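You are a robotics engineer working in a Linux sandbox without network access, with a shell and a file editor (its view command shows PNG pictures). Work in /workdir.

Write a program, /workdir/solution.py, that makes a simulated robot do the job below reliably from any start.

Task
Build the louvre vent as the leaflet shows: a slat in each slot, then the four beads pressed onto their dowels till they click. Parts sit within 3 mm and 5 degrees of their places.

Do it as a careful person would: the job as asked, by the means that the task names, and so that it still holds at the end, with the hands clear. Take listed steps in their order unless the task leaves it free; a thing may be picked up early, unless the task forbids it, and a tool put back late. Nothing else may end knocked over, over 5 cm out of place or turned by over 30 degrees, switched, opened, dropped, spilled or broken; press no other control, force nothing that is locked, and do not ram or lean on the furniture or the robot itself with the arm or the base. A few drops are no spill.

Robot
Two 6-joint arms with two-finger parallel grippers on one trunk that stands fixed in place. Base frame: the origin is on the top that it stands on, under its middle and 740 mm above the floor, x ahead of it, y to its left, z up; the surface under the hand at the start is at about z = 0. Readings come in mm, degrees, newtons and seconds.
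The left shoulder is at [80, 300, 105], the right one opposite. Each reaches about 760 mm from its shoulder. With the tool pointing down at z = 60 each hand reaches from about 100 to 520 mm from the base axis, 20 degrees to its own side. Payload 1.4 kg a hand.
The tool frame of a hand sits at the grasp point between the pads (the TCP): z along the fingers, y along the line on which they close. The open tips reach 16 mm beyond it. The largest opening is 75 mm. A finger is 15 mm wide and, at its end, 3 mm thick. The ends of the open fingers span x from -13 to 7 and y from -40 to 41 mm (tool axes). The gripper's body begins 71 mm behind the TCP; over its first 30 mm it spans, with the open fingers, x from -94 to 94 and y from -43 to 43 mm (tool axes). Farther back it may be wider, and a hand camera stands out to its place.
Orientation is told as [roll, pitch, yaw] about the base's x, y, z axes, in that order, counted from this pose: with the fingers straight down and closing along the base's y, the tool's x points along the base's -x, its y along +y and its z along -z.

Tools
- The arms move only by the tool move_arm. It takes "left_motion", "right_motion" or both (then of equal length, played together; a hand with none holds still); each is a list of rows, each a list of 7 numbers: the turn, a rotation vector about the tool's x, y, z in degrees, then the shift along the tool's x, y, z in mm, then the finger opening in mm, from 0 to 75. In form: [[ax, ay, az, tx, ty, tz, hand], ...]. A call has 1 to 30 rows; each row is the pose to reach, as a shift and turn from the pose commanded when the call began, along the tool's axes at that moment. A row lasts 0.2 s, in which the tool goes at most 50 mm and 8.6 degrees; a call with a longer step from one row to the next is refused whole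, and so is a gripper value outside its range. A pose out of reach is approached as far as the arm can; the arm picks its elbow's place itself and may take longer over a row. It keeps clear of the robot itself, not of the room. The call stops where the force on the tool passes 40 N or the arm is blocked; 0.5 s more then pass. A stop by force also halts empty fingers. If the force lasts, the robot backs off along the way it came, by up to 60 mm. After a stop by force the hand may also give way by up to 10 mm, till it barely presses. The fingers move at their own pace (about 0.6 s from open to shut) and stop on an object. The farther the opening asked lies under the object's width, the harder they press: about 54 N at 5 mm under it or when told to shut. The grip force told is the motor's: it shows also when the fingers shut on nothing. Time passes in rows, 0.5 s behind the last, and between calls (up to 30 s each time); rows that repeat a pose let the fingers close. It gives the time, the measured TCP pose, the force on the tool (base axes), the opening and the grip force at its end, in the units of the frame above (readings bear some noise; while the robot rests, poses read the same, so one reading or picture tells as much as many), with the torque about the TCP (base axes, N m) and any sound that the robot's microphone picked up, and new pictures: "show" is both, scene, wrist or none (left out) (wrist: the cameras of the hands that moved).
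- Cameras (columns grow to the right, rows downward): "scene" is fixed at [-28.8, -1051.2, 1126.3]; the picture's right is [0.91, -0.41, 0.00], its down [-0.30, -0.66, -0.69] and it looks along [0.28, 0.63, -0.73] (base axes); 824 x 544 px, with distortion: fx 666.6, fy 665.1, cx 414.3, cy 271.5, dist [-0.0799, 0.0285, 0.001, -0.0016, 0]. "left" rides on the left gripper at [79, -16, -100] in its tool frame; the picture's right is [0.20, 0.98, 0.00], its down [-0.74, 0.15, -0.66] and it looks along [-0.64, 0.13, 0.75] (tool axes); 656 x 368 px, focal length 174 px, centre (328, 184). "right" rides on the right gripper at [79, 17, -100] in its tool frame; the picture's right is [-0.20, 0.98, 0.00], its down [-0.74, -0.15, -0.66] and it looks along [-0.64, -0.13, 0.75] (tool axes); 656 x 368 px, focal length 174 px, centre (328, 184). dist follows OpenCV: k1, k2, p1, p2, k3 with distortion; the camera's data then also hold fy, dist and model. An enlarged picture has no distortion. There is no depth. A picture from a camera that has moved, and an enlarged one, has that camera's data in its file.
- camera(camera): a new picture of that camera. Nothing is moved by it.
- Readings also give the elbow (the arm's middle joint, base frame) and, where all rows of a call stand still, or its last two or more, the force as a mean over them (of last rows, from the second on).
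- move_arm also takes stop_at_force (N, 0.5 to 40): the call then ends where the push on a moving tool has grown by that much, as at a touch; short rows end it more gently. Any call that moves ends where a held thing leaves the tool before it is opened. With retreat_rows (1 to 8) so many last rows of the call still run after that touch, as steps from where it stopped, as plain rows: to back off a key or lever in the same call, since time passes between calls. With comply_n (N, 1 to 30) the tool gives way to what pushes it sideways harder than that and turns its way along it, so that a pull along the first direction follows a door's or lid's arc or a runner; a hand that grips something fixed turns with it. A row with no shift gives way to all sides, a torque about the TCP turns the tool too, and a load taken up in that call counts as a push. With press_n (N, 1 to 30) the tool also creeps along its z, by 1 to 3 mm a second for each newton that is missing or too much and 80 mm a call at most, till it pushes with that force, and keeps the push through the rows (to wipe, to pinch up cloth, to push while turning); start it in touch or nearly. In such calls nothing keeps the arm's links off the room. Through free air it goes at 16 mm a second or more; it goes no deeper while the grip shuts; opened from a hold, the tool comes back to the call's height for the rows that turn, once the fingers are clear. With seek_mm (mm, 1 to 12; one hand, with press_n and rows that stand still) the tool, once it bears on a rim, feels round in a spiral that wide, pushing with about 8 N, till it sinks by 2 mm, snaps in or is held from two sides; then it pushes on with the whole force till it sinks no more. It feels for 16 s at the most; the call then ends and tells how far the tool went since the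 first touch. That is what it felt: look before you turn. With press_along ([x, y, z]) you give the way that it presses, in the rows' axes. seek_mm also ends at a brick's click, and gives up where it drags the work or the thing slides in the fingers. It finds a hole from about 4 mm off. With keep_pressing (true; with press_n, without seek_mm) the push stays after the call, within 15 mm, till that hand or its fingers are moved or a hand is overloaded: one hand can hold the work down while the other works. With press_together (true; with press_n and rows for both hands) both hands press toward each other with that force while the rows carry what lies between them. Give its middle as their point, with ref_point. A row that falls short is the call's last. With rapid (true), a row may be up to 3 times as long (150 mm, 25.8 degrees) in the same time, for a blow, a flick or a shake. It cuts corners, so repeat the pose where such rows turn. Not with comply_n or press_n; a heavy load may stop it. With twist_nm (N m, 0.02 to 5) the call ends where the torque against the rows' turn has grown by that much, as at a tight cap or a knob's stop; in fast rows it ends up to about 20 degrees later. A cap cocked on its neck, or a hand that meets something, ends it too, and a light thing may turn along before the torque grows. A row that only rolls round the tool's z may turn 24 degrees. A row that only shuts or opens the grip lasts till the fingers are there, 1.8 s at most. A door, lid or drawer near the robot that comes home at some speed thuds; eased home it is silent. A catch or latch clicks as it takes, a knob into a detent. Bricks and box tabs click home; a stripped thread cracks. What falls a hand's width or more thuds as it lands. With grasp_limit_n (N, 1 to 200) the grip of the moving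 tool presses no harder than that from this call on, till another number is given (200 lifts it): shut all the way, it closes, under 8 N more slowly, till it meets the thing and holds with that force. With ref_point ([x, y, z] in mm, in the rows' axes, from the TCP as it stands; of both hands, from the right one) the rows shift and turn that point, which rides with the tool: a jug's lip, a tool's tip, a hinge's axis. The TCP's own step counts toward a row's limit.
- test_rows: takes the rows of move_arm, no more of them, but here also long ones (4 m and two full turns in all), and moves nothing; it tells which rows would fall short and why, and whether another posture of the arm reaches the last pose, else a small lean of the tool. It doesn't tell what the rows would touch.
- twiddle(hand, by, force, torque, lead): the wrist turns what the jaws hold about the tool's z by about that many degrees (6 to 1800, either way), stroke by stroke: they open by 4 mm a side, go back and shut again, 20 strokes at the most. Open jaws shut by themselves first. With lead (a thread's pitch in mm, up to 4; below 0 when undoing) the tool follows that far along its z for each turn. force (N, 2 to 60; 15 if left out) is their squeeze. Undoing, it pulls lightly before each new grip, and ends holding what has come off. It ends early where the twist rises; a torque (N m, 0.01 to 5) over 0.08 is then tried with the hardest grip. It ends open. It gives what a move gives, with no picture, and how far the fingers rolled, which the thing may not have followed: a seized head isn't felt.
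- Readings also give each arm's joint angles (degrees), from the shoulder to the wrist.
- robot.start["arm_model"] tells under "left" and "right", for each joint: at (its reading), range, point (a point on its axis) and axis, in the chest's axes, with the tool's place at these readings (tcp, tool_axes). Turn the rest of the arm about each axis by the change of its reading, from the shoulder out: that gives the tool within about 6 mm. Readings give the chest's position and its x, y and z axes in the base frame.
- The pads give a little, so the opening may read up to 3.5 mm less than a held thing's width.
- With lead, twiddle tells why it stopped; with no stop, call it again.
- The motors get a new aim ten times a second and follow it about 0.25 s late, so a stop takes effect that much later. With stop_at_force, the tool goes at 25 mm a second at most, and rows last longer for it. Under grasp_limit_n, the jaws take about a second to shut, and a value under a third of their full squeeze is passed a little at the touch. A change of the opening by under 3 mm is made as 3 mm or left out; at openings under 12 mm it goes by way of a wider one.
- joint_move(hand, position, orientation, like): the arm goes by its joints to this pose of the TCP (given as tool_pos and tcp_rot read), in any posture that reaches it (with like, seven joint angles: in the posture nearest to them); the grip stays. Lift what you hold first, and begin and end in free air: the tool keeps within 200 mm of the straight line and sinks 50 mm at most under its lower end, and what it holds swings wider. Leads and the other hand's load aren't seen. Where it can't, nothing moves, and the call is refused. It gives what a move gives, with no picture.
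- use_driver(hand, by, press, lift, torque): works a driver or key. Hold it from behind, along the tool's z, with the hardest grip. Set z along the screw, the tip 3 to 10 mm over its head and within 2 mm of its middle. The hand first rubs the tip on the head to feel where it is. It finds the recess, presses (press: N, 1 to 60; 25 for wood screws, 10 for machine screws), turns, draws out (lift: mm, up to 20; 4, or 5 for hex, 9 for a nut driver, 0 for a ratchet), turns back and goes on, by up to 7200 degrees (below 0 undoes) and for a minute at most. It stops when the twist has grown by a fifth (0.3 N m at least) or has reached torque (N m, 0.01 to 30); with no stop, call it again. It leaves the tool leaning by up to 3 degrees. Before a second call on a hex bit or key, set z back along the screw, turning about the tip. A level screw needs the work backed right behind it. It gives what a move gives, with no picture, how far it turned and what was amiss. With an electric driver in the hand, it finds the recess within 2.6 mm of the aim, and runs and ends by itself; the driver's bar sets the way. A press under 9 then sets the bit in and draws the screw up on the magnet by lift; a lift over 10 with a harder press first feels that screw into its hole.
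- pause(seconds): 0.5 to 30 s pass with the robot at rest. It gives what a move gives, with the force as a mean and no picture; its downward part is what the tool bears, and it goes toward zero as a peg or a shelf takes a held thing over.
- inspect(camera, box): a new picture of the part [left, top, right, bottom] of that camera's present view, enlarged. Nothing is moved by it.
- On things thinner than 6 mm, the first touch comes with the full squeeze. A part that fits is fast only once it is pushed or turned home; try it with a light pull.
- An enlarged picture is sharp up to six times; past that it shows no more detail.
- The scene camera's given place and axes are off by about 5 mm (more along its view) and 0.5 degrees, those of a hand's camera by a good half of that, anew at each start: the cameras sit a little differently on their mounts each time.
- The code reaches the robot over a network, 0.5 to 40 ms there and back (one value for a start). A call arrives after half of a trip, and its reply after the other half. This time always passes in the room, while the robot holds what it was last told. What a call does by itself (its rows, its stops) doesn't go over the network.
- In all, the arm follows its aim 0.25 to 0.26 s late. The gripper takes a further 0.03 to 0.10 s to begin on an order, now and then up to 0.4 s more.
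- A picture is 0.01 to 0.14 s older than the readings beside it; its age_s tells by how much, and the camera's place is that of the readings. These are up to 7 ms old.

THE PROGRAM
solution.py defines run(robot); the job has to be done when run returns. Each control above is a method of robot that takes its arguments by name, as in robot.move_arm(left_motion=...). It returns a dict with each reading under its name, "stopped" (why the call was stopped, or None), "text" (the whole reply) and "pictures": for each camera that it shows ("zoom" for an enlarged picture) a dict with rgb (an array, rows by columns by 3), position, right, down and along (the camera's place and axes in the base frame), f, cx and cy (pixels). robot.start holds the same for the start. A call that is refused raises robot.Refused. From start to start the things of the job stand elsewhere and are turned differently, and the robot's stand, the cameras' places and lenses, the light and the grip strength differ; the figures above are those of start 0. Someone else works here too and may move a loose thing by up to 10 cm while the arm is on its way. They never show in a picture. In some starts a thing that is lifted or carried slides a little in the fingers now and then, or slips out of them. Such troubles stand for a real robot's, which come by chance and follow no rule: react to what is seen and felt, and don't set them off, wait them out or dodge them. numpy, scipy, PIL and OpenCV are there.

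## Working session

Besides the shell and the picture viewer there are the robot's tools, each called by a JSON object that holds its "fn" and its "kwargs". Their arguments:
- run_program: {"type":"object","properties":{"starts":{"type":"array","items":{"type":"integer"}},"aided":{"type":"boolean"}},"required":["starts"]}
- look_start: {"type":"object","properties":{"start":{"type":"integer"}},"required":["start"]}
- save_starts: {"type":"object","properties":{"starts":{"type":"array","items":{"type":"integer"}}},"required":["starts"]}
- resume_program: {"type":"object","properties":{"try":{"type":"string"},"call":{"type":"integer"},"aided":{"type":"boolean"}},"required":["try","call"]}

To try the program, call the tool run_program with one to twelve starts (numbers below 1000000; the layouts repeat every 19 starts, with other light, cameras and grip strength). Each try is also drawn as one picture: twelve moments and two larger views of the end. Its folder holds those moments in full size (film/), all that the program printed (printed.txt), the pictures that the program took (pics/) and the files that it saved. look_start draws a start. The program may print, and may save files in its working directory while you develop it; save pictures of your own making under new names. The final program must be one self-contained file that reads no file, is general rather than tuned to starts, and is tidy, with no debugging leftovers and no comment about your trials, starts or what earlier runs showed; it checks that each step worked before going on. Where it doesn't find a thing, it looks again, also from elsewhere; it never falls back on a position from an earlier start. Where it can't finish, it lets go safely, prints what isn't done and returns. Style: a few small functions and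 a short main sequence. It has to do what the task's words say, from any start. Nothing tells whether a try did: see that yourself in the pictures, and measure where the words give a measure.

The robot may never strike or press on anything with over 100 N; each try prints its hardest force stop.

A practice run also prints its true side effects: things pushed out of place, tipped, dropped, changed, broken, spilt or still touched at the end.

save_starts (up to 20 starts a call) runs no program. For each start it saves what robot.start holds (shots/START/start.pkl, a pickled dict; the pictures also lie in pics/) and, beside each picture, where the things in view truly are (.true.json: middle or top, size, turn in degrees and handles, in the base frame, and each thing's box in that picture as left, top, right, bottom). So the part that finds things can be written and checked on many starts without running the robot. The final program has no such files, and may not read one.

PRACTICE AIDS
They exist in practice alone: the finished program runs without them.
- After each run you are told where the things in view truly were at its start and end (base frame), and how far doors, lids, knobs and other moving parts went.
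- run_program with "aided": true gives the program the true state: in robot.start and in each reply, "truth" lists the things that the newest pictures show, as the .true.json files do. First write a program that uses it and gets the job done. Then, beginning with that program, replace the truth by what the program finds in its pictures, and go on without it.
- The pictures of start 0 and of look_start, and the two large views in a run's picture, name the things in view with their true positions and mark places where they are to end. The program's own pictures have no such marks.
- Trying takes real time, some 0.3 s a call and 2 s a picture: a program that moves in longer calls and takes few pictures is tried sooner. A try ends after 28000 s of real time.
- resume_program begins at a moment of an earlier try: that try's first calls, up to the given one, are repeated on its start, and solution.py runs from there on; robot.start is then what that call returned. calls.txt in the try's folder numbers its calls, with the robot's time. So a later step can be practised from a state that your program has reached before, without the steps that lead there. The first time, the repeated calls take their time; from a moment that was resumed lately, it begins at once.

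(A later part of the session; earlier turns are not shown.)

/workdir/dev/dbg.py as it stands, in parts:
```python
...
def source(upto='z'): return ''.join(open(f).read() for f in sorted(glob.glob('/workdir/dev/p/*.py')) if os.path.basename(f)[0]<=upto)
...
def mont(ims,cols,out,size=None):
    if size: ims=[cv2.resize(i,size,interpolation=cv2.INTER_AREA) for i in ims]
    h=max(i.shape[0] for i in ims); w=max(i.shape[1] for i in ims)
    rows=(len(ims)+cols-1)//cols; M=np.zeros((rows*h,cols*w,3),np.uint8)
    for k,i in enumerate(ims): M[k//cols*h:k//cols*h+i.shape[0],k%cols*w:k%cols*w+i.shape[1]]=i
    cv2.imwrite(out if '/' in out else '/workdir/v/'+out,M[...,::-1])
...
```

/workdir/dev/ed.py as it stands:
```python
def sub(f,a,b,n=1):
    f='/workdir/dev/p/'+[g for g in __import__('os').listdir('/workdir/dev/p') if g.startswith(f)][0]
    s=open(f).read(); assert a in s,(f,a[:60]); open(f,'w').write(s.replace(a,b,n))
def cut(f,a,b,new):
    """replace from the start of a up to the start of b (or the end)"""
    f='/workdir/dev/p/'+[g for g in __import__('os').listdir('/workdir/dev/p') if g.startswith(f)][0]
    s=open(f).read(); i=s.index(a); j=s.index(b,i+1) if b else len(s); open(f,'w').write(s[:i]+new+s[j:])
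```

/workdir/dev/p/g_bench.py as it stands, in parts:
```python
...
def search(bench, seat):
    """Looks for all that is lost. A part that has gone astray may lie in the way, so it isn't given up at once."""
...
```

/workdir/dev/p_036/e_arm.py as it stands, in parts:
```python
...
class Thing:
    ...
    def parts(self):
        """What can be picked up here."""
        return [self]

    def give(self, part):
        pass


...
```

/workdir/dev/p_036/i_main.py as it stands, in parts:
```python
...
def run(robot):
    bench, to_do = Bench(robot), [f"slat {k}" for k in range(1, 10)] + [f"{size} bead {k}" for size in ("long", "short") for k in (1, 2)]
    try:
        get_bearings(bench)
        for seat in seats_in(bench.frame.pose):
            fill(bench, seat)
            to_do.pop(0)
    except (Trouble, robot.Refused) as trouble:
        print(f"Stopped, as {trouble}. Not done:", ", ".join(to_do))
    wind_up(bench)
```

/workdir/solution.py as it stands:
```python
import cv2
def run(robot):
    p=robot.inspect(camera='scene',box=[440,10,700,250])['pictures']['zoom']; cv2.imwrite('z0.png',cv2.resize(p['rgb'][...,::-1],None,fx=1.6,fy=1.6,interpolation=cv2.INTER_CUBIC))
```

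View /workdir/runs/037_start104/z0.png

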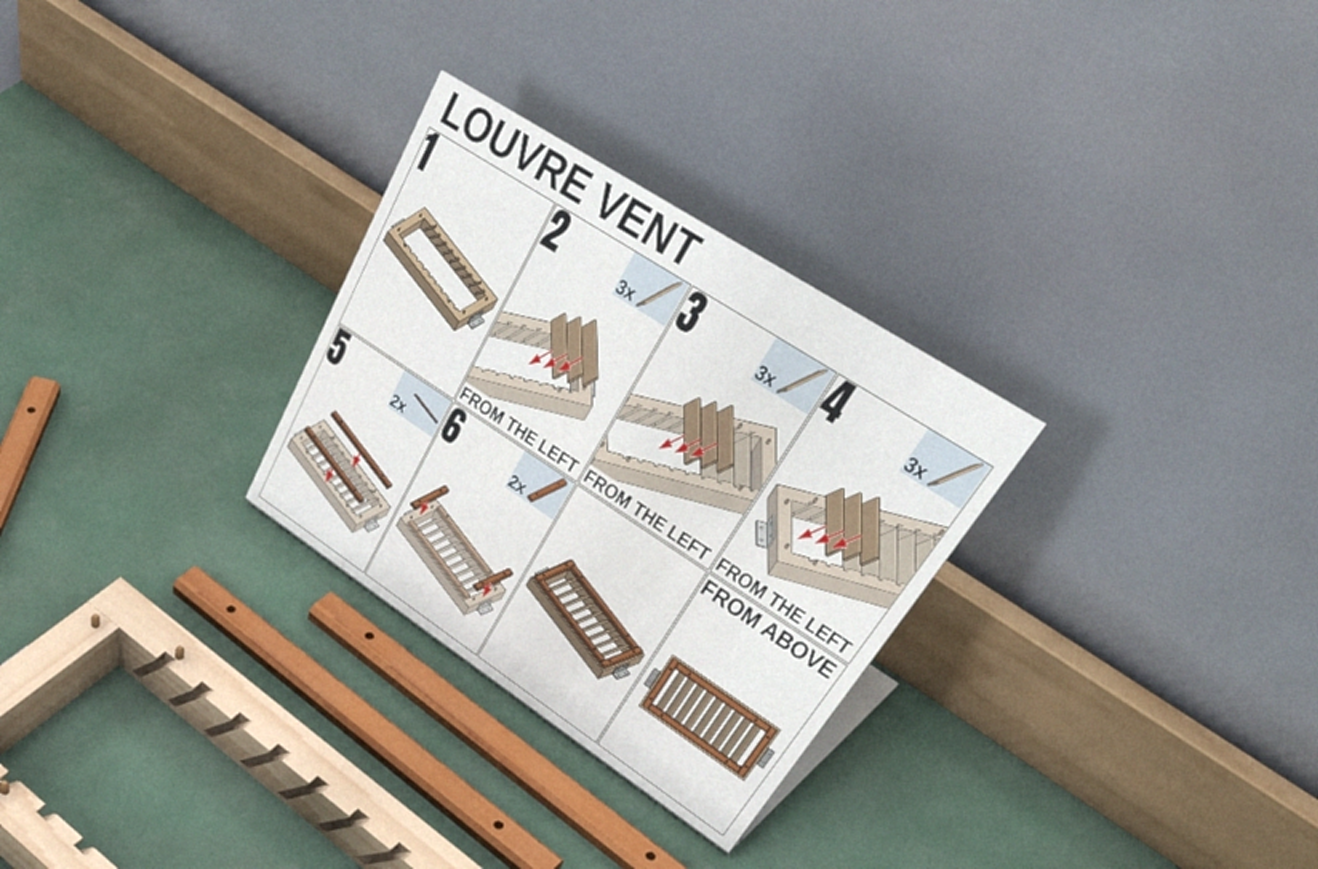

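```bash
cd /workdir/dev; cat > /tmp/e.py <<'EOF'
from ed import *
sub('i','''    except (Trouble, robot.Refused) as trouble:
        print(f"Stopped, as {trouble}. Not done:", ", ".join(to_do))
''','''    except Exception as trouble:  # whatever it is, what is held has to be laid down
        print(f"Stopped: {trouble}. Not done:", ", ".join(to_do))
''')
EOF
PYTHONPATH=.:$PYTHONPATH python3 /tmp/e.py
cat > final.py <<'EOF'
from dbg import *
import re,ast,collections
s=re.sub(r'\n+(# -{20,})',r'\n\n\n\1',source()); open('/workdir/solution.py','w').write(s)
t=ast.parse(s); uses=collections.Counter(n.id if isinstance(n,ast.Name) else n.attr for n in ast.walk(t) if isinstance(n,(ast.Name,ast.Attribute)) and isinstance(n.ctx,ast.Load))
defs=[n.name for n in ast.walk(t) if isinstance(n,(ast.FunctionDef,ast.ClassDef))]+[n.id for b in t.body if isinstance(b,ast.Assign) for g in b.targets for n in ast.walk(g) if isinstance(n,ast.Name)]+[a.asname or a.name for n in t.body if isinstance(n,(ast.Import,ast.ImportFrom)) for a in n.names]+[n.attr for n in ast.walk(t) if isinstance(n,ast.Attribute) and isinstance(n.ctx,ast.Store)]
print('unused',sorted({d for d in defs if not uses[d]}))
for f in ast.walk(t):
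    if isinstance(f,ast.FunctionDef):
        ld={n.id for n in ast.walk(f) if isinstance(n,ast.Name) and isinstance(n.ctx,ast.Load)}
        un=[a for a in [x.arg for x in f.args.args]+[n.id for n in ast.walk(f) if isinstance(n,ast.Name) and isinstance(n.ctx,ast.Store)] if a not in ld and a not in('_','self')]
        if un: print('unused in',f.name,un)
L=s.split('\n'); print(len(L),'lines, longest',max(map(len,L)),'longest functions',sorted(((f.end_lineno-f.lineno+1,f.name) for f in ast.walk(t) if isinstance(f,ast.FunctionDef)),reverse=True)[:4])
print([l.strip() for l in L if re.search(r'open\(|print\(|pickle|imwrite|truth|\btrial|/workdir',l)])
EOF
python3 final.py; grep -n "#" /workdir/solution.py | cut -c1-190; cd /workdir; python3 -c "import solution; print('imports ok')"; rm -rf __pycache__
```

```text
unused []
unused in give ['part']
1497 lines, longest 146 longest functions [(29, 'play'), (26, 'frame_shape'), (23, 'refine'), (22, 'plan_meeting')]
['print("Trying again:", trouble)', 'print(f"The {arm.side} arm stays where it is:", trouble)', 'print(f"Stopped: {trouble}. Not done:", ", ".join(to_do))']
38:# ---------------------------------------------------------------- geometry
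107:# ---------------------------------------------------------------- the parts
109:# How an edge shows: the weights of a picture's three tones inside against outside, and whether the sign is known.
115:# A shape's pose as it rests on the bench, the level bars that it then shows (middle x, y, half length, half width),
116:# and how closely these tell its place.
125:        self.sure = sure  # the share of its edges that has to fit to rule out a look-alike
249:FINGER = (16, -5, 2.8), (-8, -28, 7), (-56, -80, 26)  # sections: z, the back edge's x, the thickness
255:# ---------------------------------------------------------------- fitting shapes to pictures
323:    halo = .17 * (cue[:, 2] > 0)  # evening out the redness widens a blurred outline
489:# ---------------------------------------------------------------- arm kinematics
528:# ---------------------------------------------------------------- an arm that learns its own errors
531:FRICTION = np.array([.14, .22, .16, .62, .66, .62])  # how far each motor trails its command
532:PLAY = np.array([.18, .03, .03, .02, .11, .08])  # how far each link trails its motor
534:# The errors: the foot's pose, then for each joint its offset, its sag, and a rest that changes with the posture.
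544:        self.stray = False  # whether it has been lost, and so may lie anyhow
712:# ---------------------------------------------------------------- choosing grips and ways
716:HOVER, POISE = 50, 12  # how far from a grip the hand first looks; how far over a spot it comes to rest before pressing
717:LAG, DETOUR = 16, 6  # how far a dragged part trails the hand's command; what a hand-over costs
718:# Where a part belongs, at what height over that it meets the frame, and the stages of its way in.
934:# ---------------------------------------------------------------- getting about and finding things
947:        self.whim = 0  # how much chance goes into the plans, so that one that failed isn't simply repeated
1146:# ---------------------------------------------------------------- handling parts
1203:        lift += norm(grip[:3, 3])  # should the slat swing down in the fingers, it must not reach its groove again
1376:# ---------------------------------------------------------------- the job
1378:LEAN = pose((0, .25, .6), (1.9, 0, 0))  # how a slat settles in its slots
1494:    except Exception as trouble:  # whatever it is, what is held has to be laid down
imports ok
```

```bash
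cd /workdir/dev; grep -n "\.give(" p/*.py; cat > /tmp/e.py <<'EOF'
from ed import *
sub('e','''        return [self]

    def give(self, part):
        pass
''','''        return [self]
''')
EOF
PYTHONPATH=.:$PYTHONPATH python3 /tmp/e.py; python3 final.py; python3 mock.py 3; rm -rf p_038; cp -r p p_038; cp /workdir/solution.py /workdir/dev/solution_038.py; md5sum /workdir/solution.py
```

```text
p/h_skills.py:58:        source.give(part)
unused []
1494 lines, longest 146 longest functions [(29, 'play'), (26, 'frame_shape'), (23, 'refine'), (22, 'plan_meeting')]
['print("Trying again:", trouble)', 'print(f"The {arm.side} arm stays where it is:", trouble)', 'print(f"Stopped: {trouble}. Not done:", ", ".join(to_do))']
3 13 ho 0 40s {('r', 0, 0): 4, ('l', -20, -2): 2, ('l', -10, 14): 1, ('l', -10, -1): 2} {} 
ef1c15ea7b5280941de525609a2132e6  /workdir/solution.py
```

{"fn": "run_program", "kwargs": {"starts": [114,115,116,117,118,119,120,121,122,123,124,125]}}

```text
start 114: the program ran to its end; ended at 1312 s after 679 calls; force stops 0; side effects: none; picture: runs/038_start114/film.png
truly, at the start (base frame, mm): louvre slat middle [365.0, 315.0, 28.0], turned -91.0 degrees; louvre slat middle [364.0, 273.0, 28.0], turned -91.0 degrees; louvre slat middle [364.0, 231.0, 28.0], turned -91.0 degrees; louvre slat middle [363.0, 189.0, 28.0], turned -91.0 degrees; louvre slat middle [362.0, 147.0, 28.0], turned -91.0 degrees; louvre slat middle [217.0, -371.0, 28.0], turned -110.0 degrees; louvre slat middle [203.0, -411.0, 28.0], turned -110.0 degrees; louvre slat middle [189.0, -450.0, 28.0], turned -110.0 degrees; louvre slat middle [175.0, -490.0, 28.0], turned -110.0 degrees; long bead middle [481.0, -157.0, 6.0], turned -88.0 degrees; short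 bead middle [595.0, 226.0, 6.0], turned 28.0 degrees; long bead middle [533.0, -150.0, 6.0], turned -90.0 degrees; short bead middle [507.0, -510.0, 6.0], turned -51.0 degrees; slat holder middle [364.0, 231.0, 11.0], turned -91.0 degrees; slat holder middle [196.0, -430.0, 11.0], turned -110.0 degrees
truly, at the end (base frame, mm): louvre slat middle [335.0, -12.0, 20.0], turned 90.0 degrees; louvre slat middle [335.0, -46.0, 20.0], turned 90.0 degrees; louvre slat middle [335.0, -80.0, 20.0], turned 90.0 degrees; louvre slat middle [336.0, -114.0, 20.0], turned 90.0 degrees; louvre slat middle [335.0, -148.0, 20.0], turned 90.0 degrees; louvre slat middle [335.0, -250.0, 20.0], turned -90.0 degrees; louvre slat middle [335.0, -216.0, 20.0], turned -90.0 degrees; louvre slat middle [335.0, -284.0, 20.0], turned -90.0 degrees; louvre slat middle [335.0, -182.0, 20.0], turned -90.0 degrees; long bead middle [411.0, -150.0, 46.0], turned -90.0 degrees; short bead middle [335.0, 27.0, 46.0], turned 90.0 degrees; long bead middle [259.0, -150.0, 46.0], turned 90.0 degrees; short bead middle [335.0, -327.0, 46.0], turned -90.0 degrees; slat holder middle [195.0, -434.0, 11.0], turned -110.0 degrees; slat holder middle [364.0, 231.0, 11.0], turned -91.0 degrees

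start 115: the program ran to its end; ended at 1279 s after 647 calls; force stops 0; side effects: none; picture: runs/038_start115/film.png
truly, at the start (base frame, mm): louvre slat middle [233.0, 278.0, 28.0], turned -96.0 degrees; louvre slat middle [228.0, 236.0, 28.0], turned -96.0 degrees; louvre slat middle [219.0, 152.0, 28.0], turned -96.0 degrees; louvre slat middle [214.0, 111.0, 28.0], turned -96.0 degrees; louvre slat middle [129.0, -451.0, 28.0], turned -79.0 degrees; louvre slat middle [137.0, -492.0, 28.0], turned -79.0 degrees; louvre slat middle [144.0, -533.0, 28.0], turned -79.0 degrees; louvre slat middle [152.0, -575.0, 28.0], turned -79.0 degrees; long bead middle [351.0, -5.0, 6.0], turned -89.0 degrees; short bead middle [437.0, 268.0, 6.0], turned 0.0 degrees; long bead middle [418.0, -200.0, 6.0], turned -94.0 degrees; short bead middle [321.0, -597.0, 6.0], turned 7.0 degrees; leaflet middle [567.0, -248.0, 133.0], turned -92.0 degrees; slat holder middle [224.0, 194.0, 11.0], turned -96.0 degrees; slat holder middle [140.0, -513.0, 11.0], turned -79.0 degrees
truly, at the end (base frame, mm): louvre slat middle [235.0, -12.0, 20.0], turned 90.0 degrees; louvre slat middle [235.0, -46.0, 20.0], turned 90.0 degrees; louvre slat middle [235.0, -80.0, 20.0], turned 90.0 degrees; louvre slat middle [235.0, -114.0, 20.0], turned 90.0 degrees; louvre slat middle [235.0, -148.0, 20.0], turned 90.0 degrees; louvre slat middle [235.0, -284.0, 20.0], turned -90.0 degrees; louvre slat middle [235.0, -250.0, 20.0], turned -90.0 degrees; louvre slat middle [235.0, -216.0, 20.0], turned -90.0 degrees; louvre slat middle [235.0, -182.0, 20.0], turned 90.0 degrees; long bead middle [159.0, -150.0, 46.0], turned -90.0 degrees; short bead middle [235.0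, 27.0, 46.0], turned 90.0 degrees; long bead middle [311.0, -150.0, 46.0], turned -90.0 degrees; short bead middle [235.0, -327.0, 46.0], turned 90.0 degrees; slat holder middle [141.0, -517.0, 11.0], turned -80.0 degrees; slat holder middle [224.0, 194.0, 11.0], turned -97.0 degrees

start 116: the program ran to its end; ended at 1234 s after 660 calls; force stops 0; side effects: none; picture: runs/038_start116/film.png
truly, at the start (base frame, mm): louvre slat middle [256.0, 434.0, 28.0], turned -101.0 degrees; louvre slat middle [248.0, 393.0, 28.0], turned -101.0 degrees; louvre slat middle [240.0, 351.0, 28.0], turned -101.0 degrees; louvre slat middle [232.0, 310.0, 28.0], turned -101.0 degrees; louvre slat middle [224.0, 269.0, 28.0], turned -101.0 degrees; louvre slat middle [302.0, -302.0, 28.0], turned -126.0 degrees; louvre slat middle [278.0, -335.0, 28.0], turned -126.0 degrees; louvre slat middle [253.0, -369.0, 28.0], turned -126.0 degrees; louvre slat middle [228.0, -403.0, 28.0], turned -126.0 degrees; long bead middle [431.0, -56.0, 6.0], turned -90.0 degrees; short bead middle [389.0, 539.0, 6.0], turned -72.0 degrees; long bead middle [478.0, -14.0, 6.0], turned -88.0 degrees; short bead middle [515.0, -343.0, 6.0], turned 61.0 degrees; slat holder middle [265.0, -352.0, 11.0], turned -126.0 degrees; slat holder middle [240.0, 351.0, 11.0], turned -101.0 degrees; leaflet middle [618.0, -1.0, 133.0], turned -89.0 degrees
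truly, at the end (base frame, mm): louvre slat middle [285.0, 70.0, 20.0], turned 90.0 degrees; louvre slat middle [285.0, 36.0, 20.0], turned 90.0 degrees; louvre slat middle [285.0, 2.0, 20.0], turned 90.0 degrees; louvre slat middle [285.0, 138.0, 20.0], turned 90.0 degrees; louvre slat middle [285.0, 104.0, 20.0], turned 90.0 degrees; long bead middle [361.0, 0.0, 46.0], turned -90.0 degrees; short bead middle [285.0, 177.0, 46.0], turned -90.0 degrees; long bead middle [209.0, 0.0, 46.0], turned -90.0 degrees; short bead middle [285.0, -177.0, 46.0], turned 90.0 degrees; slat holder middle [240.0, 353.0, 11.0], turned -101.0 degrees; slat holder middle [266.0, -351.0, 11.0], turned -126.0 degrees

start 117: the program ran to its end; ended at 1245 s after 626 calls; force stops 0; side effects: none; picture: runs/038_start117/film.png
truly, at the start (base frame, mm): louvre slat middle [241.0, 549.0, 28.0], turned -119.0 degrees; louvre slat middle [220.0, 512.0, 28.0], turned -119.0 degrees; louvre slat middle [199.0, 475.0, 28.0], turned -119.0 degrees; louvre slat middle [179.0, 439.0, 28.0], turned -119.0 degrees; louvre slat middle [158.0, 402.0, 28.0], turned -119.0 degrees; louvre slat middle [247.0, -153.0, 28.0], turned -87.0 degrees; louvre slat middle [249.0, -195.0, 28.0], turned -87.0 degrees; louvre slat middle [252.0, -237.0, 28.0], turned -87.0 degrees; louvre slat middle [254.0, -279.0, 28.0], turned -87.0 degrees; long bead middle [516.0, -38.0, 6.0], turned 93.0 degrees; short bead middle [467.0, 445.0, 6.0], turned 170.0 degrees; long bead middle [328.0, 153.0, 6.0], turned -74.0 degrees; short bead middle [442.0, -140.0, 6.0], turned -14.0 degrees; slat holder middle [250.0, -216.0, 11.0], turned -87.0 degrees; slat holder middle [199.0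, 475.0, 11.0], turned -119.0 degrees; leaflet middle [662.0, 152.0, 133.0], turned -93.0 degrees
truly, at the end (base frame, mm): louvre slat middle [335.0, 288.0, 20.0], turned -90.0 degrees; louvre slat middle [335.0, 220.0, 20.0], turned -90.0 degrees; louvre slat middle [335.0, 152.0, 20.0], turned -90.0 degrees; louvre slat middle [335.0, 186.0, 20.0], turned -90.0 degrees; louvre slat middle [335.0, 254.0, 20.0], turned -90.0 degrees; long bead middle [258.0, 150.0, 46.0], turned 90.0 degrees; short bead middle [335.0, 327.0, 46.0], turned 90.0 degrees; long bead middle [411.0, 150.0, 46.0], turned -90.0 degrees; short bead middle [335.0, -27.0, 46.0], turned -90.0 degrees; slat holder middle [201.0, 478.0, 11.0], turned -119.0 degrees; slat holder middle [251.0, -215.0, 11.0], turned -87.0 degrees

start 118: the program ran to its end; ended at 1309 s after 690 calls; force stops 0; side effects: none; picture: runs/038_start118/film.png
truly, at the start (base frame, mm): louvre slat middle [196.0, 356.0, 28.0], turned -96.0 degrees; louvre slat middle [192.0, 315.0, 28.0], turned -96.0 degrees; louvre slat middle [188.0, 273.0, 28.0], turned -96.0 degrees; louvre slat middle [184.0, 231.0, 28.0], turned -96.0 degrees; louvre slat middle [180.0, 189.0, 28.0], turned -96.0 degrees; louvre slat middle [245.0, -408.0, 28.0], turned -107.0 degrees; louvre slat middle [233.0, -448.0, 28.0], turned -107.0 degrees; louvre slat middle [221.0, -488.0, 28.0], turned -107.0 degrees; louvre slat middle [209.0, -529.0, 28.0], turned -107.0 degrees; long bead middle [433.0, -102.0, 6.0], turned -89.0 degrees; short bead middle [513.0, 283.0, 6.0], turned 147.0 degrees; long bead middle [484.0, -95.0, 6.0], turned -90.0 degrees; short bead middle [413.0, -444.0, 6.0], turned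 127.0 degrees; slat holder middle [188.0, 273.0, 11.0], turned -96.0 degrees; slat holder middle [227.0, -468.0, 11.0], turned -107.0 degrees; leaflet middle [616.0, -123.0, 133.0], turned -92.0 degrees
truly, at the end (base frame, mm): louvre slat middle [285.0, -30.0, 20.0], turned 90.0 degrees; louvre slat middle [285.0, 38.0, 20.0], turned -90.0 degrees; louvre slat middle [285.0, 4.0, 20.0], turned -90.0 degrees; louvre slat middle [285.0, -64.0, 20.0], turned 90.0 degrees; louvre slat middle [285.0, -98.0, 20.0], turned 90.0 degrees; louvre slat middle [285.0, -234.0, 20.0], turned -90.0 degrees; louvre slat middle [285.0, -200.0, 20.0], turned -90.0 degrees; louvre slat middle [285.0, -166.0, 20.0], turned -90.0 degrees; louvre slat middle [285.0, -132.0, 20.0], turned -90.0 degrees; long bead middle [362.0, -100.0, 46.0], turned -90.0 degrees; short bead middle [285.0, 77.0, 46.0], turned 90.0 degrees; long bead middle [208.0, -100.0, 46.0], turned -90.0 degrees; short bead middle [285.0, -277.0, 46.0], turned 90.0 degrees; slat holder middle [227.0, -470.0, 11.0], turned -106.0 degrees; slat holder middle [188.0, 273.0, 11.0], turned -96.0 degrees
Trying again: the frame doesn't show

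start 119: the program ran to its end; ended at 1204 s after 645 calls; force stops 0; side effects: none; picture: runs/038_start119/film.png
truly, at the start (base frame, mm): louvre slat middle [335.0, 222.0, 28.0], turned -106.0 degrees; louvre slat middle [323.0, 182.0, 28.0], turned -106.0 degrees; louvre slat middle [312.0, 141.0, 28.0], turned -106.0 degrees; louvre slat middle [300.0, 101.0, 28.0], turned -106.0 degrees; louvre slat middle [289.0, 61.0, 28.0], turned -106.0 degrees; louvre slat middle [177.0, -521.0, 28.0], turned -63.0 degrees; louvre slat middle [196.0, -558.0, 28.0], turned -63.0 degrees; louvre slat middle [215.0, -595.0, 28.0], turned -63.0 degrees; louvre slat middle [234.0, -633.0, 28.0], turned -63.0 degrees; long bead middle [475.0, -151.0, 6.0], turned -94.0 degrees; short bead middle [550.0, 173.0, 6.0], turned -137.0 degrees; long bead middle [533.0, -250.0, 6.0], turned -90.0 degrees; short bead middle [505.0, -569.0, 6.0], turned 72.0 degrees; slat holder middle [312.0, 141.0, 11.0], turned -106.0 degrees; leaflet middle [665.0, -260.0, 133.0], turned -91.0 degrees; slat holder middle [205.0, -577.0, 11.0], turned -63.0 degrees
truly, at the end (base frame, mm): louvre slat middle [335.0, -112.0, 20.0], turned 90.0 degrees; louvre slat middle [335.0, -146.0, 20.0], turned 90.0 degrees; louvre slat middle [335.0, -180.0, 20.0], turned 90.0 degrees; louvre slat middle [335.0, -214.0, 20.0], turned -90.0 degrees; louvre slat middle [336.0, -248.0, 20.0], turned -90.0 degrees; louvre slat middle [335.0, -384.0, 20.0], turned -90.0 degrees; louvre slat middle [335.0, -350.0, 20.0], turned -90.0 degrees; louvre slat middle [335.0, -316.0, 20.0], turned -90.0 degrees; louvre slat middle [335.0, -282.0, 20.0], turned -90.0 degrees; long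 bead middle [412.0, -250.0, 46.0], turned -90.0 degrees; short bead middle [335.0, -73.0, 46.0], turned -90.0 degrees; long bead middle [258.0, -250.0, 46.0], turned -90.0 degrees; short bead middle [335.0, -427.0, 46.0], turned 90.0 degrees; slat holder middle [207.0, -579.0, 11.0], turned -63.0 degrees

start 120: the program ran to its end; ended at 1145 s after 608 calls; force stops 0; side effects: none; picture: runs/038_start120/film.png
truly, at the start (base frame, mm): louvre slat middle [245.0, 679.0, 28.0], turned -74.0 degrees; louvre slat middle [257.0, 639.0, 28.0], turned -74.0 degrees; louvre slat middle [269.0, 599.0, 28.0], turned -74.0 degrees; louvre slat middle [280.0, 558.0, 28.0], turned -74.0 degrees; louvre slat middle [292.0, 518.0, 28.0], turned -74.0 degrees; louvre slat middle [188.0, -29.0, 28.0], turned -84.0 degrees; louvre slat middle [193.0, -71.0, 28.0], turned -84.0 degrees; louvre slat middle [197.0, -112.0, 28.0], turned -84.0 degrees; louvre slat middle [202.0, -154.0, 28.0], turned -84.0 degrees; long bead middle [466.0, 192.0, 6.0], turned 93.0 degrees; short bead middle [534.0, 551.0, 6.0], turned -82.0 degrees; long bead middle [533.0, 250.0, 6.0], turned -90.0 degrees; short bead middle [444.0, -90.0, 6.0], turned 149.0 degrees; leaflet middle [666.0, 247.0, 133.0], turned -91.0 degrees; slat holder middle [195.0, -92.0, 11.0], turned -84.0 degrees; slat holder middle [269.0, 599.0, 11.0], turned -74.0 degrees
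truly, at the end (base frame, mm): louvre slat middle [335.0, 388.0, 20.0], turned -90.0 degrees; louvre slat middle [335.0, 354.0, 20.0], turned -90.0 degrees; louvre slat middle [335.0, 320.0, 20.0], turned -90.0 degrees; louvre slat middle [335.0, 286.0, 20.0], turned -90.0 degrees; louvre slat middle [335.0, 252.0, 20.0], turned -90.0 degrees; louvre slat middle [335.0, 116.0, 20.0], turned -90.0 degrees; louvre slat middle [335.0, 150.0, 20.0], turned -90.0 degrees; louvre slat middle [335.0, 184.0, 20.0], turned -90.0 degrees; louvre slat middle [335.0, 218.0, 20.0], turned -90.0 degrees; long bead middle [258.0, 250.0, 46.0], turned 90.0 degrees; short bead middle [335.0, 427.0, 46.0], turned -90.0 degrees; long bead middle [411.0, 250.0, 46.0], turned -90.0 degrees; short bead middle [335.0, 73.0, 46.0], turned 90.0 degrees; slat holder middle [268.0, 600.0, 11.0], turned -73.0 degrees

start 121: the program ran to its end; ended at 1468 s after 690 calls; force stops 0; side effects: none; picture: runs/038_start121/film.png
truly, at the start (base frame, mm): louvre slat middle [306.0, 394.0, 28.0], turned -100.0 degrees; louvre slat middle [299.0, 352.0, 28.0], turned -100.0 degrees; louvre slat middle [292.0, 311.0, 28.0], turned -100.0 degrees; louvre slat middle [285.0, 269.0, 28.0], turned -100.0 degrees; louvre slat middle [277.0, 228.0, 28.0], turned -100.0 degrees; louvre slat middle [265.0, -310.0, 28.0], turned -115.0 degrees; louvre slat middle [247.0, -348.0, 28.0], turned -115.0 degrees; louvre slat middle [229.0, -386.0, 28.0], turned -115.0 degrees; louvre slat middle [211.0, -424.0, 28.0], turned -115.0 degrees; long bead middle [484.0, -53.0, 6.0], turned -93.0 degrees; short bead middle [466.0, 206.0, 6.0], turned -85.0 degrees; long bead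 middle [535.0, -51.0, 6.0], turned -90.0 degrees; short bead middle [438.0, -382.0, 6.0], turned -105.0 degrees; slat holder middle [292.0, 311.0, 11.0], turned -100.0 degrees; slat holder middle [238.0, -367.0, 11.0], turned -115.0 degrees; leaflet middle [665.0, -48.0, 133.0], turned -90.0 degrees
truly, at the end (base frame, mm): louvre slat middle [335.0, 88.0, 20.0], turned 90.0 degrees; louvre slat middle [335.0, 54.0, 20.0], turned 90.0 degrees; louvre slat middle [335.0, 20.0, 20.0], turned 90.0 degrees; louvre slat middle [335.0, -14.0, 20.0], turned 90.0 degrees; louvre slat middle [335.0, -48.0, 20.0], turned 90.0 degrees; louvre slat middle [335.0, -184.0, 20.0], turned -90.0 degrees; louvre slat middle [335.0, -150.0, 20.0], turned -90.0 degrees; louvre slat middle [335.0, -116.0, 20.0], turned -90.0 degrees; louvre slat middle [335.0, -82.0, 20.0], turned -90.0 degrees; long bead middle [412.0, -50.0, 46.0], turned -90.0 degrees; short bead middle [335.0, 127.0, 46.0], turned -90.0 degrees; long bead middle [259.0, -50.0, 46.0], turned -90.0 degrees; short bead middle [335.0, -227.0, 46.0], turned -90.0 degrees; slat holder middle [238.0, -367.0, 11.0], turned -115.0 degrees; slat holder middle [292.0, 312.0, 11.0], turned -100.0 degrees
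Trying again: the short bead is not where it was

start 122: the program ran to its end; ended at 1301 s after 676 calls; force stops 0; side effects: none; picture: runs/038_start122/film.png
truly, at the start (base frame, mm): louvre slat middle [275.0, 374.0, 28.0], turned -104.0 degrees; louvre slat middle [265.0, 333.0, 28.0], turned -104.0 degrees; louvre slat middle [254.0, 293.0, 28.0], turned -104.0 degrees; louvre slat middle [244.0, 252.0, 28.0], turned -104.0 degrees; louvre slat middle [234.0, 211.0, 28.0], turned -104.0 degrees; louvre slat middle [307.0, -344.0, 28.0], turned -101.0 degrees; louvre slat middle [298.0, -386.0, 28.0], turned -101.0 degrees; louvre slat middle [290.0, -427.0, 28.0], turned -101.0 degrees; louvre slat middle [282.0, -468.0, 28.0], turned -101.0 degrees; long bead middle [484.0, 44.0, 6.0], turned -95.0 degrees; short bead middle [531.0, 334.0, 6.0], turned 123.0 degrees; long bead middle [348.0, -50.0, 6.0], turned 92.0 degrees; short bead middle [556.0, -287.0, 6.0], turned 80.0 degrees; slat holder middle [254.0, 293.0, 11.0], turned -104.0 degrees; slat holder middle [294.0, -406.0, 11.0], turned -101.0 degrees; leaflet middle [640.0, 30.0, 133.0], turned -94.0 degrees
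truly, at the end (base frame, mm): louvre slat middle [335.0, 88.0, 20.0], turned 90.0 degrees; louvre slat middle [335.0, 54.0, 20.0], turned 90.0 degrees; louvre slat middle [335.0, 20.0, 20.0], turned 90.0 degrees; louvre slat middle [335.0, -14.0, 20.0], turned 90.0 degrees; louvre slat middle [335.0, -48.0, 20.0], turned 90.0 degrees; louvre slat middle [335.0, -184.0, 20.0], turned -90.0 degrees; louvre slat middle [335.0, -150.0, 20.0], turned -90.0 degrees; louvre slat middle [335.0, -116.0, 20.0], turned -90.0 degrees; louvre slat middle [335.0, -82.0, 20.0], turned -90.0 degrees; long bead middle [258.0, -50.0, 46.0], turned -90.0 degrees; short bead middle [335.0, 127.0, 46.0], turned 90.0 degrees; long bead middle [412.0, -50.0, 46.0], turned 90.0 degrees; short bead middle [335.0, -227.0, 46.0], turned 90.0 degrees; slat holder middle [294.0, -407.0, 11.0], turned -101.0 degrees; slat holder middle [255.0, 293.0, 11.0], turned -105.0 degrees

start 123: the program ran to its end; ended at 1410 s after 676 calls; force stops 0; side effects: none; picture: runs/038_start123/film.png
truly, at the start (base frame, mm): louvre slat middle [299.0, 420.0, 28.0], turned -101.0 degrees; louvre slat middle [292.0, 379.0, 28.0], turned -101.0 degrees; louvre slat middle [284.0, 337.0, 28.0], turned -101.0 degrees; louvre slat middle [276.0, 296.0, 28.0], turned -101.0 degrees; louvre slat middle [268.0, 255.0, 28.0], turned -101.0 degrees; louvre slat middle [245.0, -345.0, 28.0], turned -99.0 degrees; louvre slat middle [238.0, -386.0, 28.0], turned -99.0 degrees; louvre slat middle [231.0, -428.0, 28.0], turned -99.0 degrees; louvre slat middle [224.0, -469.0, 28.0], turned -99.0 degrees; long bead middle [481.0, -30.0, 6.0], turned -91.0 degrees; short bead middle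 [462.0, 295.0, 6.0], turned -60.0 degrees; long bead middle [532.0, -111.0, 6.0], turned -91.0 degrees; short bead middle [503.0, -354.0, 6.0], turned 119.0 degrees; slat holder middle [284.0, 337.0, 11.0], turned -101.0 degrees; slat holder middle [234.0, -407.0, 11.0], turned -99.0 degrees; leaflet middle [666.0, -51.0, 133.0], turned -89.0 degrees
truly, at the end (base frame, mm): louvre slat middle [335.0, 88.0, 20.0], turned 90.0 degrees; louvre slat middle [335.0, 54.0, 20.0], turned 90.0 degrees; louvre slat middle [335.0, 20.0, 20.0], turned 90.0 degrees; louvre slat middle [335.0, -14.0, 20.0], turned 90.0 degrees; louvre slat middle [335.0, -48.0, 20.0], turned 90.0 degrees; louvre slat middle [335.0, -184.0, 20.0], turned -90.0 degrees; louvre slat middle [335.0, -150.0, 20.0], turned -90.0 degrees; louvre slat middle [335.0, -116.0, 20.0], turned -90.0 degrees; louvre slat middle [335.0, -82.0, 20.0], turned -90.0 degrees; long bead middle [412.0, -50.0, 46.0], turned -90.0 degrees; short bead middle [335.0, 127.0, 46.0], turned -90.0 degrees; long bead middle [259.0, -50.0, 46.0], turned -90.0 degrees; short bead middle [335.0, -227.0, 46.0], turned 90.0 degrees; slat holder middle [234.0, -409.0, 11.0], turned -99.0 degrees; slat holder middle [284.0, 338.0, 11.0], turned -101.0 degrees

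start 124: the program ran to its end; ended at 1370 s after 706 calls; force stops 0; side effects: none; picture: runs/038_start124/film.png
truly, at the start (base frame, mm): louvre slat middle [246.0, 388.0, 28.0], turned -65.0 degrees; louvre slat middle [263.0, 349.0, 28.0], turned -65.0 degrees; louvre slat middle [281.0, 311.0, 28.0], turned -65.0 degrees; louvre slat middle [299.0, 273.0, 28.0], turned -65.0 degrees; louvre slat middle [317.0, 235.0, 28.0], turned -65.0 degrees; louvre slat middle [259.0, -343.0, 28.0], turned -104.0 degrees; louvre slat middle [248.0, -383.0, 28.0], turned -104.0 degrees; louvre slat middle [238.0, -424.0, 28.0], turned -104.0 degrees; louvre slat middle [228.0, -465.0, 28.0], turned -104.0 degrees; long bead middle [475.0, -71.0, 6.0], turned -96.0 degrees; short bead middle [469.0, 304.0, 6.0], turned 30.0 degrees; long bead middle [533.0, -50.0, 6.0], turned -90.0 degrees; short bead middle [576.0, -342.0, 6.0], turned -103.0 degrees; slat holder middle [243.0, -404.0, 11.0], turned -104.0 degrees; slat holder middle [281.0, 311.0, 11.0], turned -65.0 degrees; leaflet middle [663.0, -54.0, 133.0], turned -89.0 degrees
truly, at the end (base frame, mm): louvre slat middle [335.0, 88.0, 20.0], turned 90.0 degrees; louvre slat middle [335.0, 54.0, 20.0], turned 90.0 degrees; louvre slat middle [335.0, 20.0, 20.0], turned 90.0 degrees; louvre slat middle [335.0, -14.0, 20.0], turned -90.0 degrees; louvre slat middle [335.0, -48.0, 20.0], turned 90.0 degrees; louvre slat middle [335.0, -184.0, 20.0], turned -90.0 degrees; louvre slat middle [335.0, -150.0, 20.0], turned -90.0 degrees; louvre slat middle [335.0, -116.0, 20.0], turned -90.0 degrees; louvre slat middle [335.0, -82.0, 20.0], turned -90.0 degrees; long bead middle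 [411.0, -50.0, 46.0], turned -90.0 degrees; short bead middle [335.0, 127.0, 46.0], turned 90.0 degrees; long bead middle [258.0, -50.0, 46.0], turned -90.0 degrees; short bead middle [335.0, -227.0, 46.0], turned -90.0 degrees; slat holder middle [243.0, -405.0, 11.0], turned -105.0 degrees; slat holder middle [282.0, 310.0, 11.0], turned -65.0 degrees
Trying again: the slat didn't go in

start 125: the program ran to its end; ended at 1663 s after 772 calls; force stops 0; side effects: none; picture: runs/038_start125/film.png
truly, at the start (base frame, mm): louvre slat middle [225.0, 303.0, 28.0], turned -77.0 degrees; louvre slat middle [234.0, 262.0, 28.0], turned -77.0 degrees; louvre slat middle [243.0, 221.0, 28.0], turned -77.0 degrees; louvre slat middle [252.0, 180.0, 28.0], turned -77.0 degrees; louvre slat middle [261.0, 139.0, 28.0], turned -77.0 degrees; louvre slat middle [198.0, -337.0, 28.0], turned -100.0 degrees; louvre slat middle [190.0, -378.0, 28.0], turned -100.0 degrees; louvre slat middle [182.0, -419.0, 28.0], turned -100.0 degrees; louvre slat middle [175.0, -461.0, 28.0], turned -100.0 degrees; long bead middle [480.0, 4.0, 6.0], turned -89.0 degrees; short bead middle [206.0, 397.0, 6.0], turned 90.0 degrees; long bead middle [533.0, -100.0, 6.0], turned -90.0 degrees; short bead middle [413.0, -442.0, 6.0], turned -20.0 degrees; slat holder middle [243.0, 221.0, 11.0], turned -77.0 degrees; slat holder middle [186.0, -399.0, 11.0], turned -100.0 degrees; leaflet middle [668.0, -94.0, 133.0], turned -90.0 degrees
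truly, at the end (base frame, mm): louvre slat middle [335.0, -30.0, 20.0], turned 90.0 degrees; louvre slat middle [335.0, -64.0, 20.0], turned -90.0 degrees; louvre slat middle [335.0, -98.0, 20.0], turned -90.0 degrees; louvre slat middle [335.0, -132.0, 20.0], turned -90.0 degrees; louvre slat middle [335.0, -166.0, 20.0], turned -90.0 degrees; louvre slat middle [336.0, 38.0, 20.0], turned -90.0 degrees; louvre slat middle [335.0, 4.0, 20.0], turned -90.0 degrees; louvre slat middle [335.0, -234.0, 20.0], turned -90.0 degrees; louvre slat middle [335.0, -200.0, 20.0], turned -90.0 degrees; long bead middle [412.0, -100.0, 46.0], turned -90.0 degrees; short bead middle [335.0, 77.0, 46.0], turned 90.0 degrees; long bead middle [259.0, -100.0, 46.0], turned -90.0 degrees; short bead middle [335.0, -277.0, 46.0], turned 90.0 degrees; slat holder middle [186.0, -399.0, 11.0], turned -100.0 degrees; slat holder middle [243.0, 222.0, 11.0], turned -77.0 degrees
Trying again: the short bead is not where it was
Trying again: the left arm fell short
Trying again: the left arm fell short
```

```bash
md5sum /workdir/solution.py /workdir/dev/solution_038.py; cd /workdir/runs; ls 038_start116 038_start116/film; ls 038_start116/pics | tail -8; ls 038_start117/pics | tail -8; for r in 038_start*; do echo "$r: $(cat $r/printed.txt | tr '\n' ';')"; done
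```

```text
ef1c15ea7b5280941de525609a2132e6  /workdir/solution.py
ef1c15ea7b5280941de525609a2132e6  /workdir/dev/solution_038.py
038_start116:
calls.txt
film
film.png
pics
printed.txt
solution.py

038_start116/film:
00_0s.png
01_51s.png
02_86s.png
03_151s.png
04_216s.png
05_304s.png
06_380s.png
07_526s.png
08_731s.png
09_956s.png
10_1063s.png
11_1234s.png
689_zoom.json
689_zoom.png
700_zoom.json
700_zoom.png
704_zoom.json
704_zoom.png
707_zoom.json
707_zoom.png
648_zoom.json
648_zoom.png
660_zoom.json
660_zoom.png
664_zoom.json
664_zoom.png
667_zoom.json
667_zoom.png
038_start114: 
038_start115: 
038_start116: 
038_start117: 
038_start118: Trying again: the frame doesn't show;
038_start119: 
038_start120: 
038_start121: Trying again: the short bead is not where it was;
038_start122: 
038_start123: 
038_start124: Trying again: the slat didn't go in;
038_start125: Trying again: the short bead is not where it was;Trying again: the left arm fell short;Trying again: the left arm fell short;
```

View /workdir/runs/038_start116/film.png

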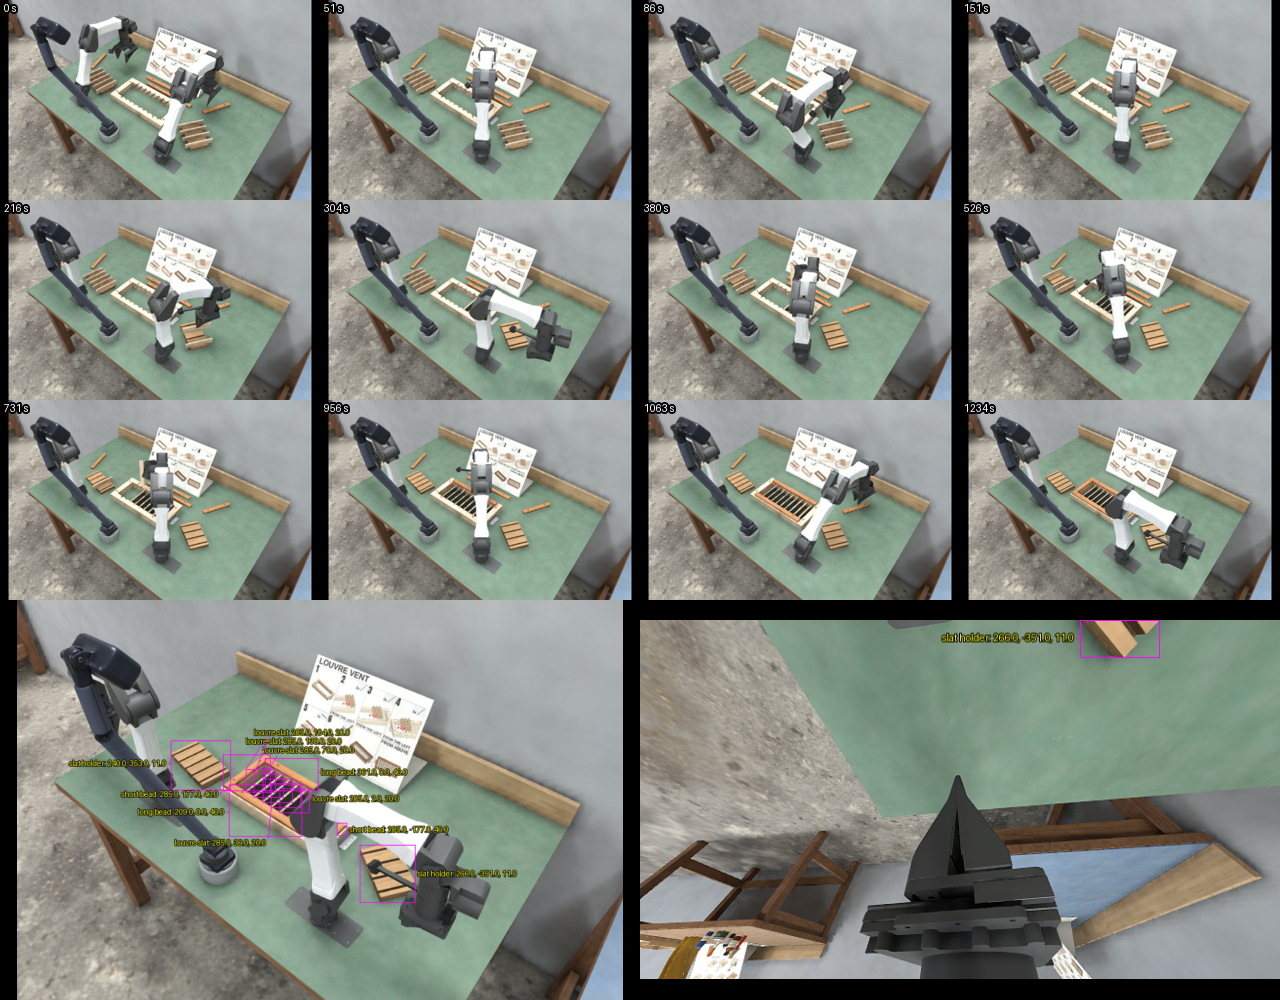

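View /workdir/runs/038_start117/film.png

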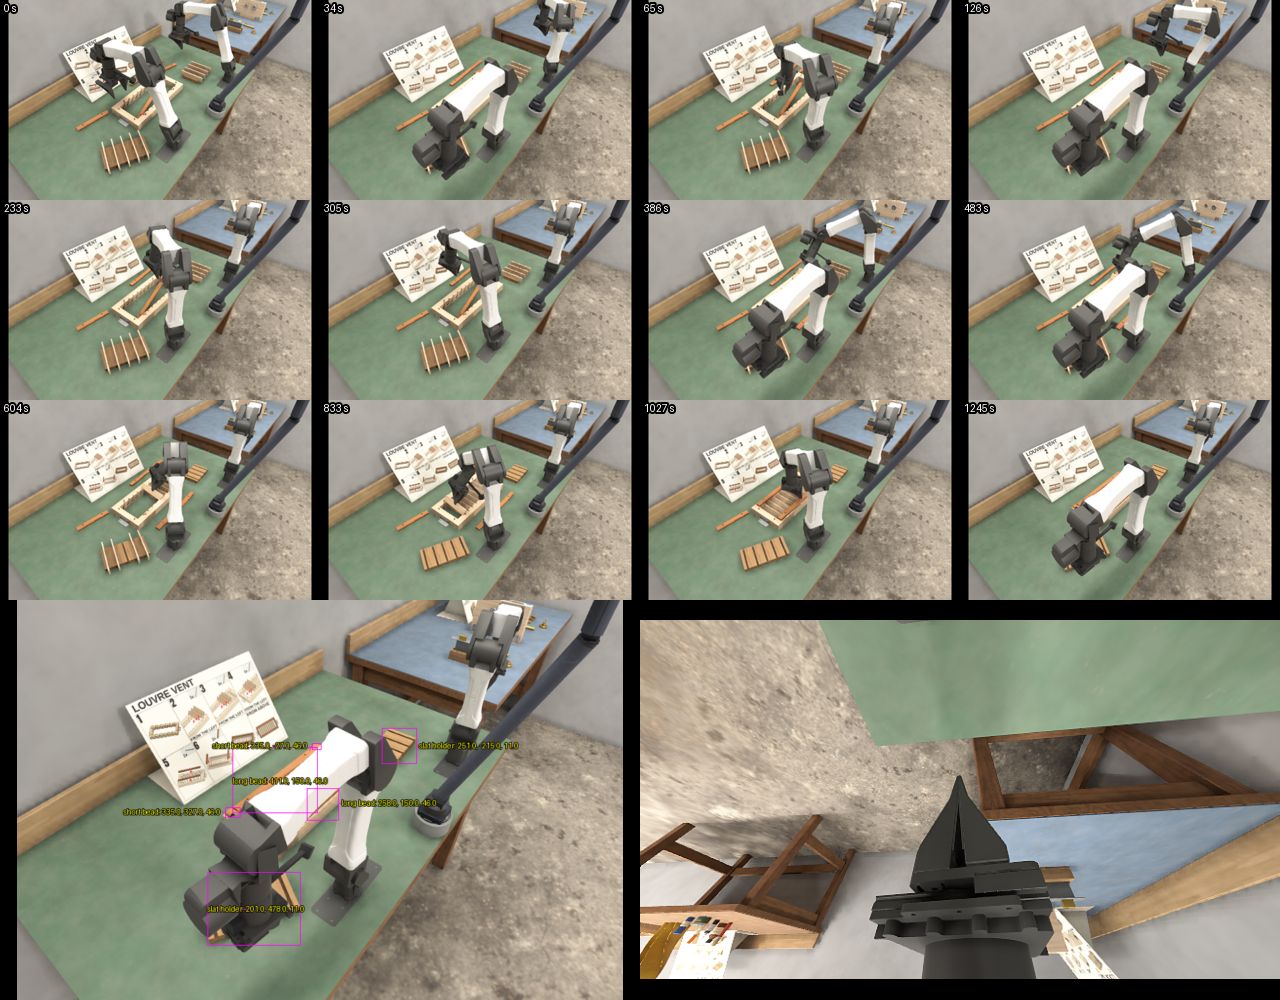

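```bash
cd /workdir/dev; cat > /tmp/m.py <<'EOF'
from dbg import *
ims=[]
for r in ('038_start116','038_start117'):
    fs=sorted(glob.glob(f'/workdir/runs/{r}/pics/*_zoom.png'),key=lambda f:int(os.path.basename(f).split('_')[0]))
    for f in (fs[-11],fs[-10],fs[-2]):
        im=np.ascontiguousarray(cv2.imread(f)[...,::-1]); cv2.putText(im,r[4:]+' '+os.path.basename(f),(4,16),0,.55,(255,255,0),1,cv2.LINE_AA); ims.append(im)
mont(ims,3,'a.png')
EOF
PYTHONPATH=. python3 /tmp/m.py
```

```text
Traceback (most recent call last):
  File "/tmp/m.py", line 1, in <module>
    from dbg import *
  File "/workdir/dev/dbg.py", line 3, in <module>
    import cv2,numpy as np
ModuleNotFoundError: No module named 'cv2'
```

View /workdir/v/a.png

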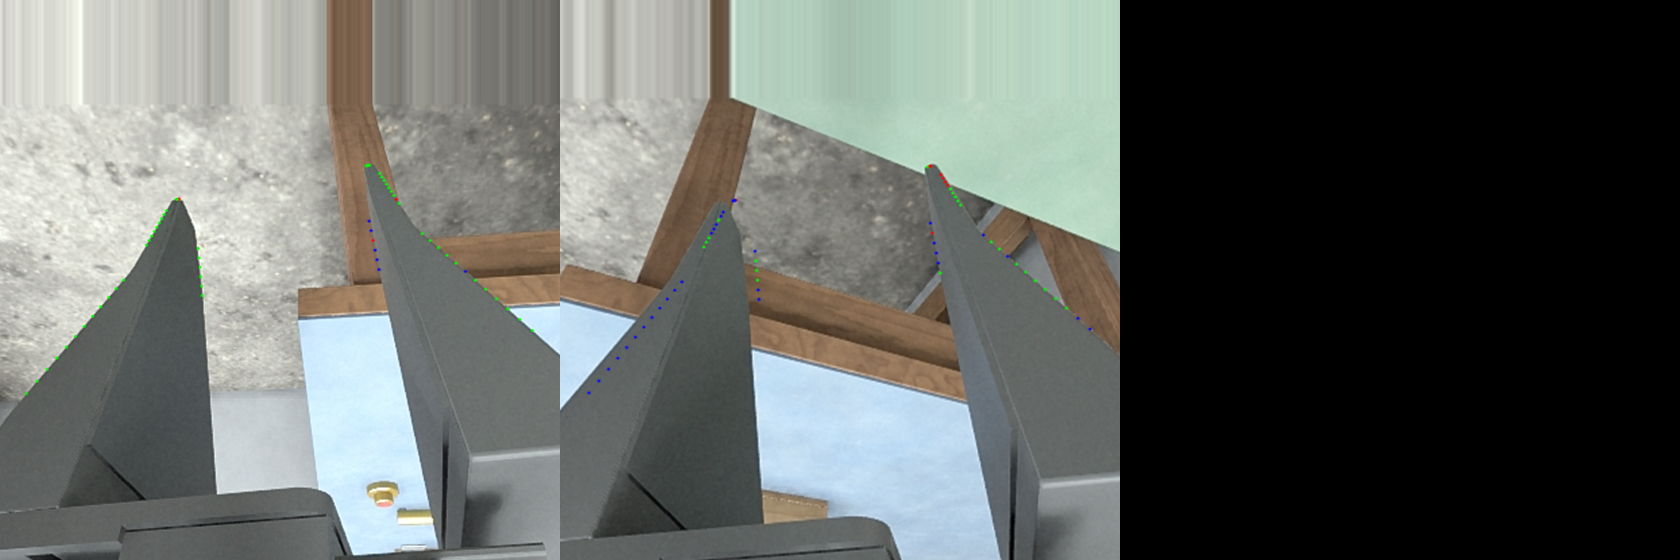

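```bash
cd /workdir/dev; PYTHONPATH=.:$PYTHONPATH python3 /tmp/m.py && echo done
```

```text
done
```

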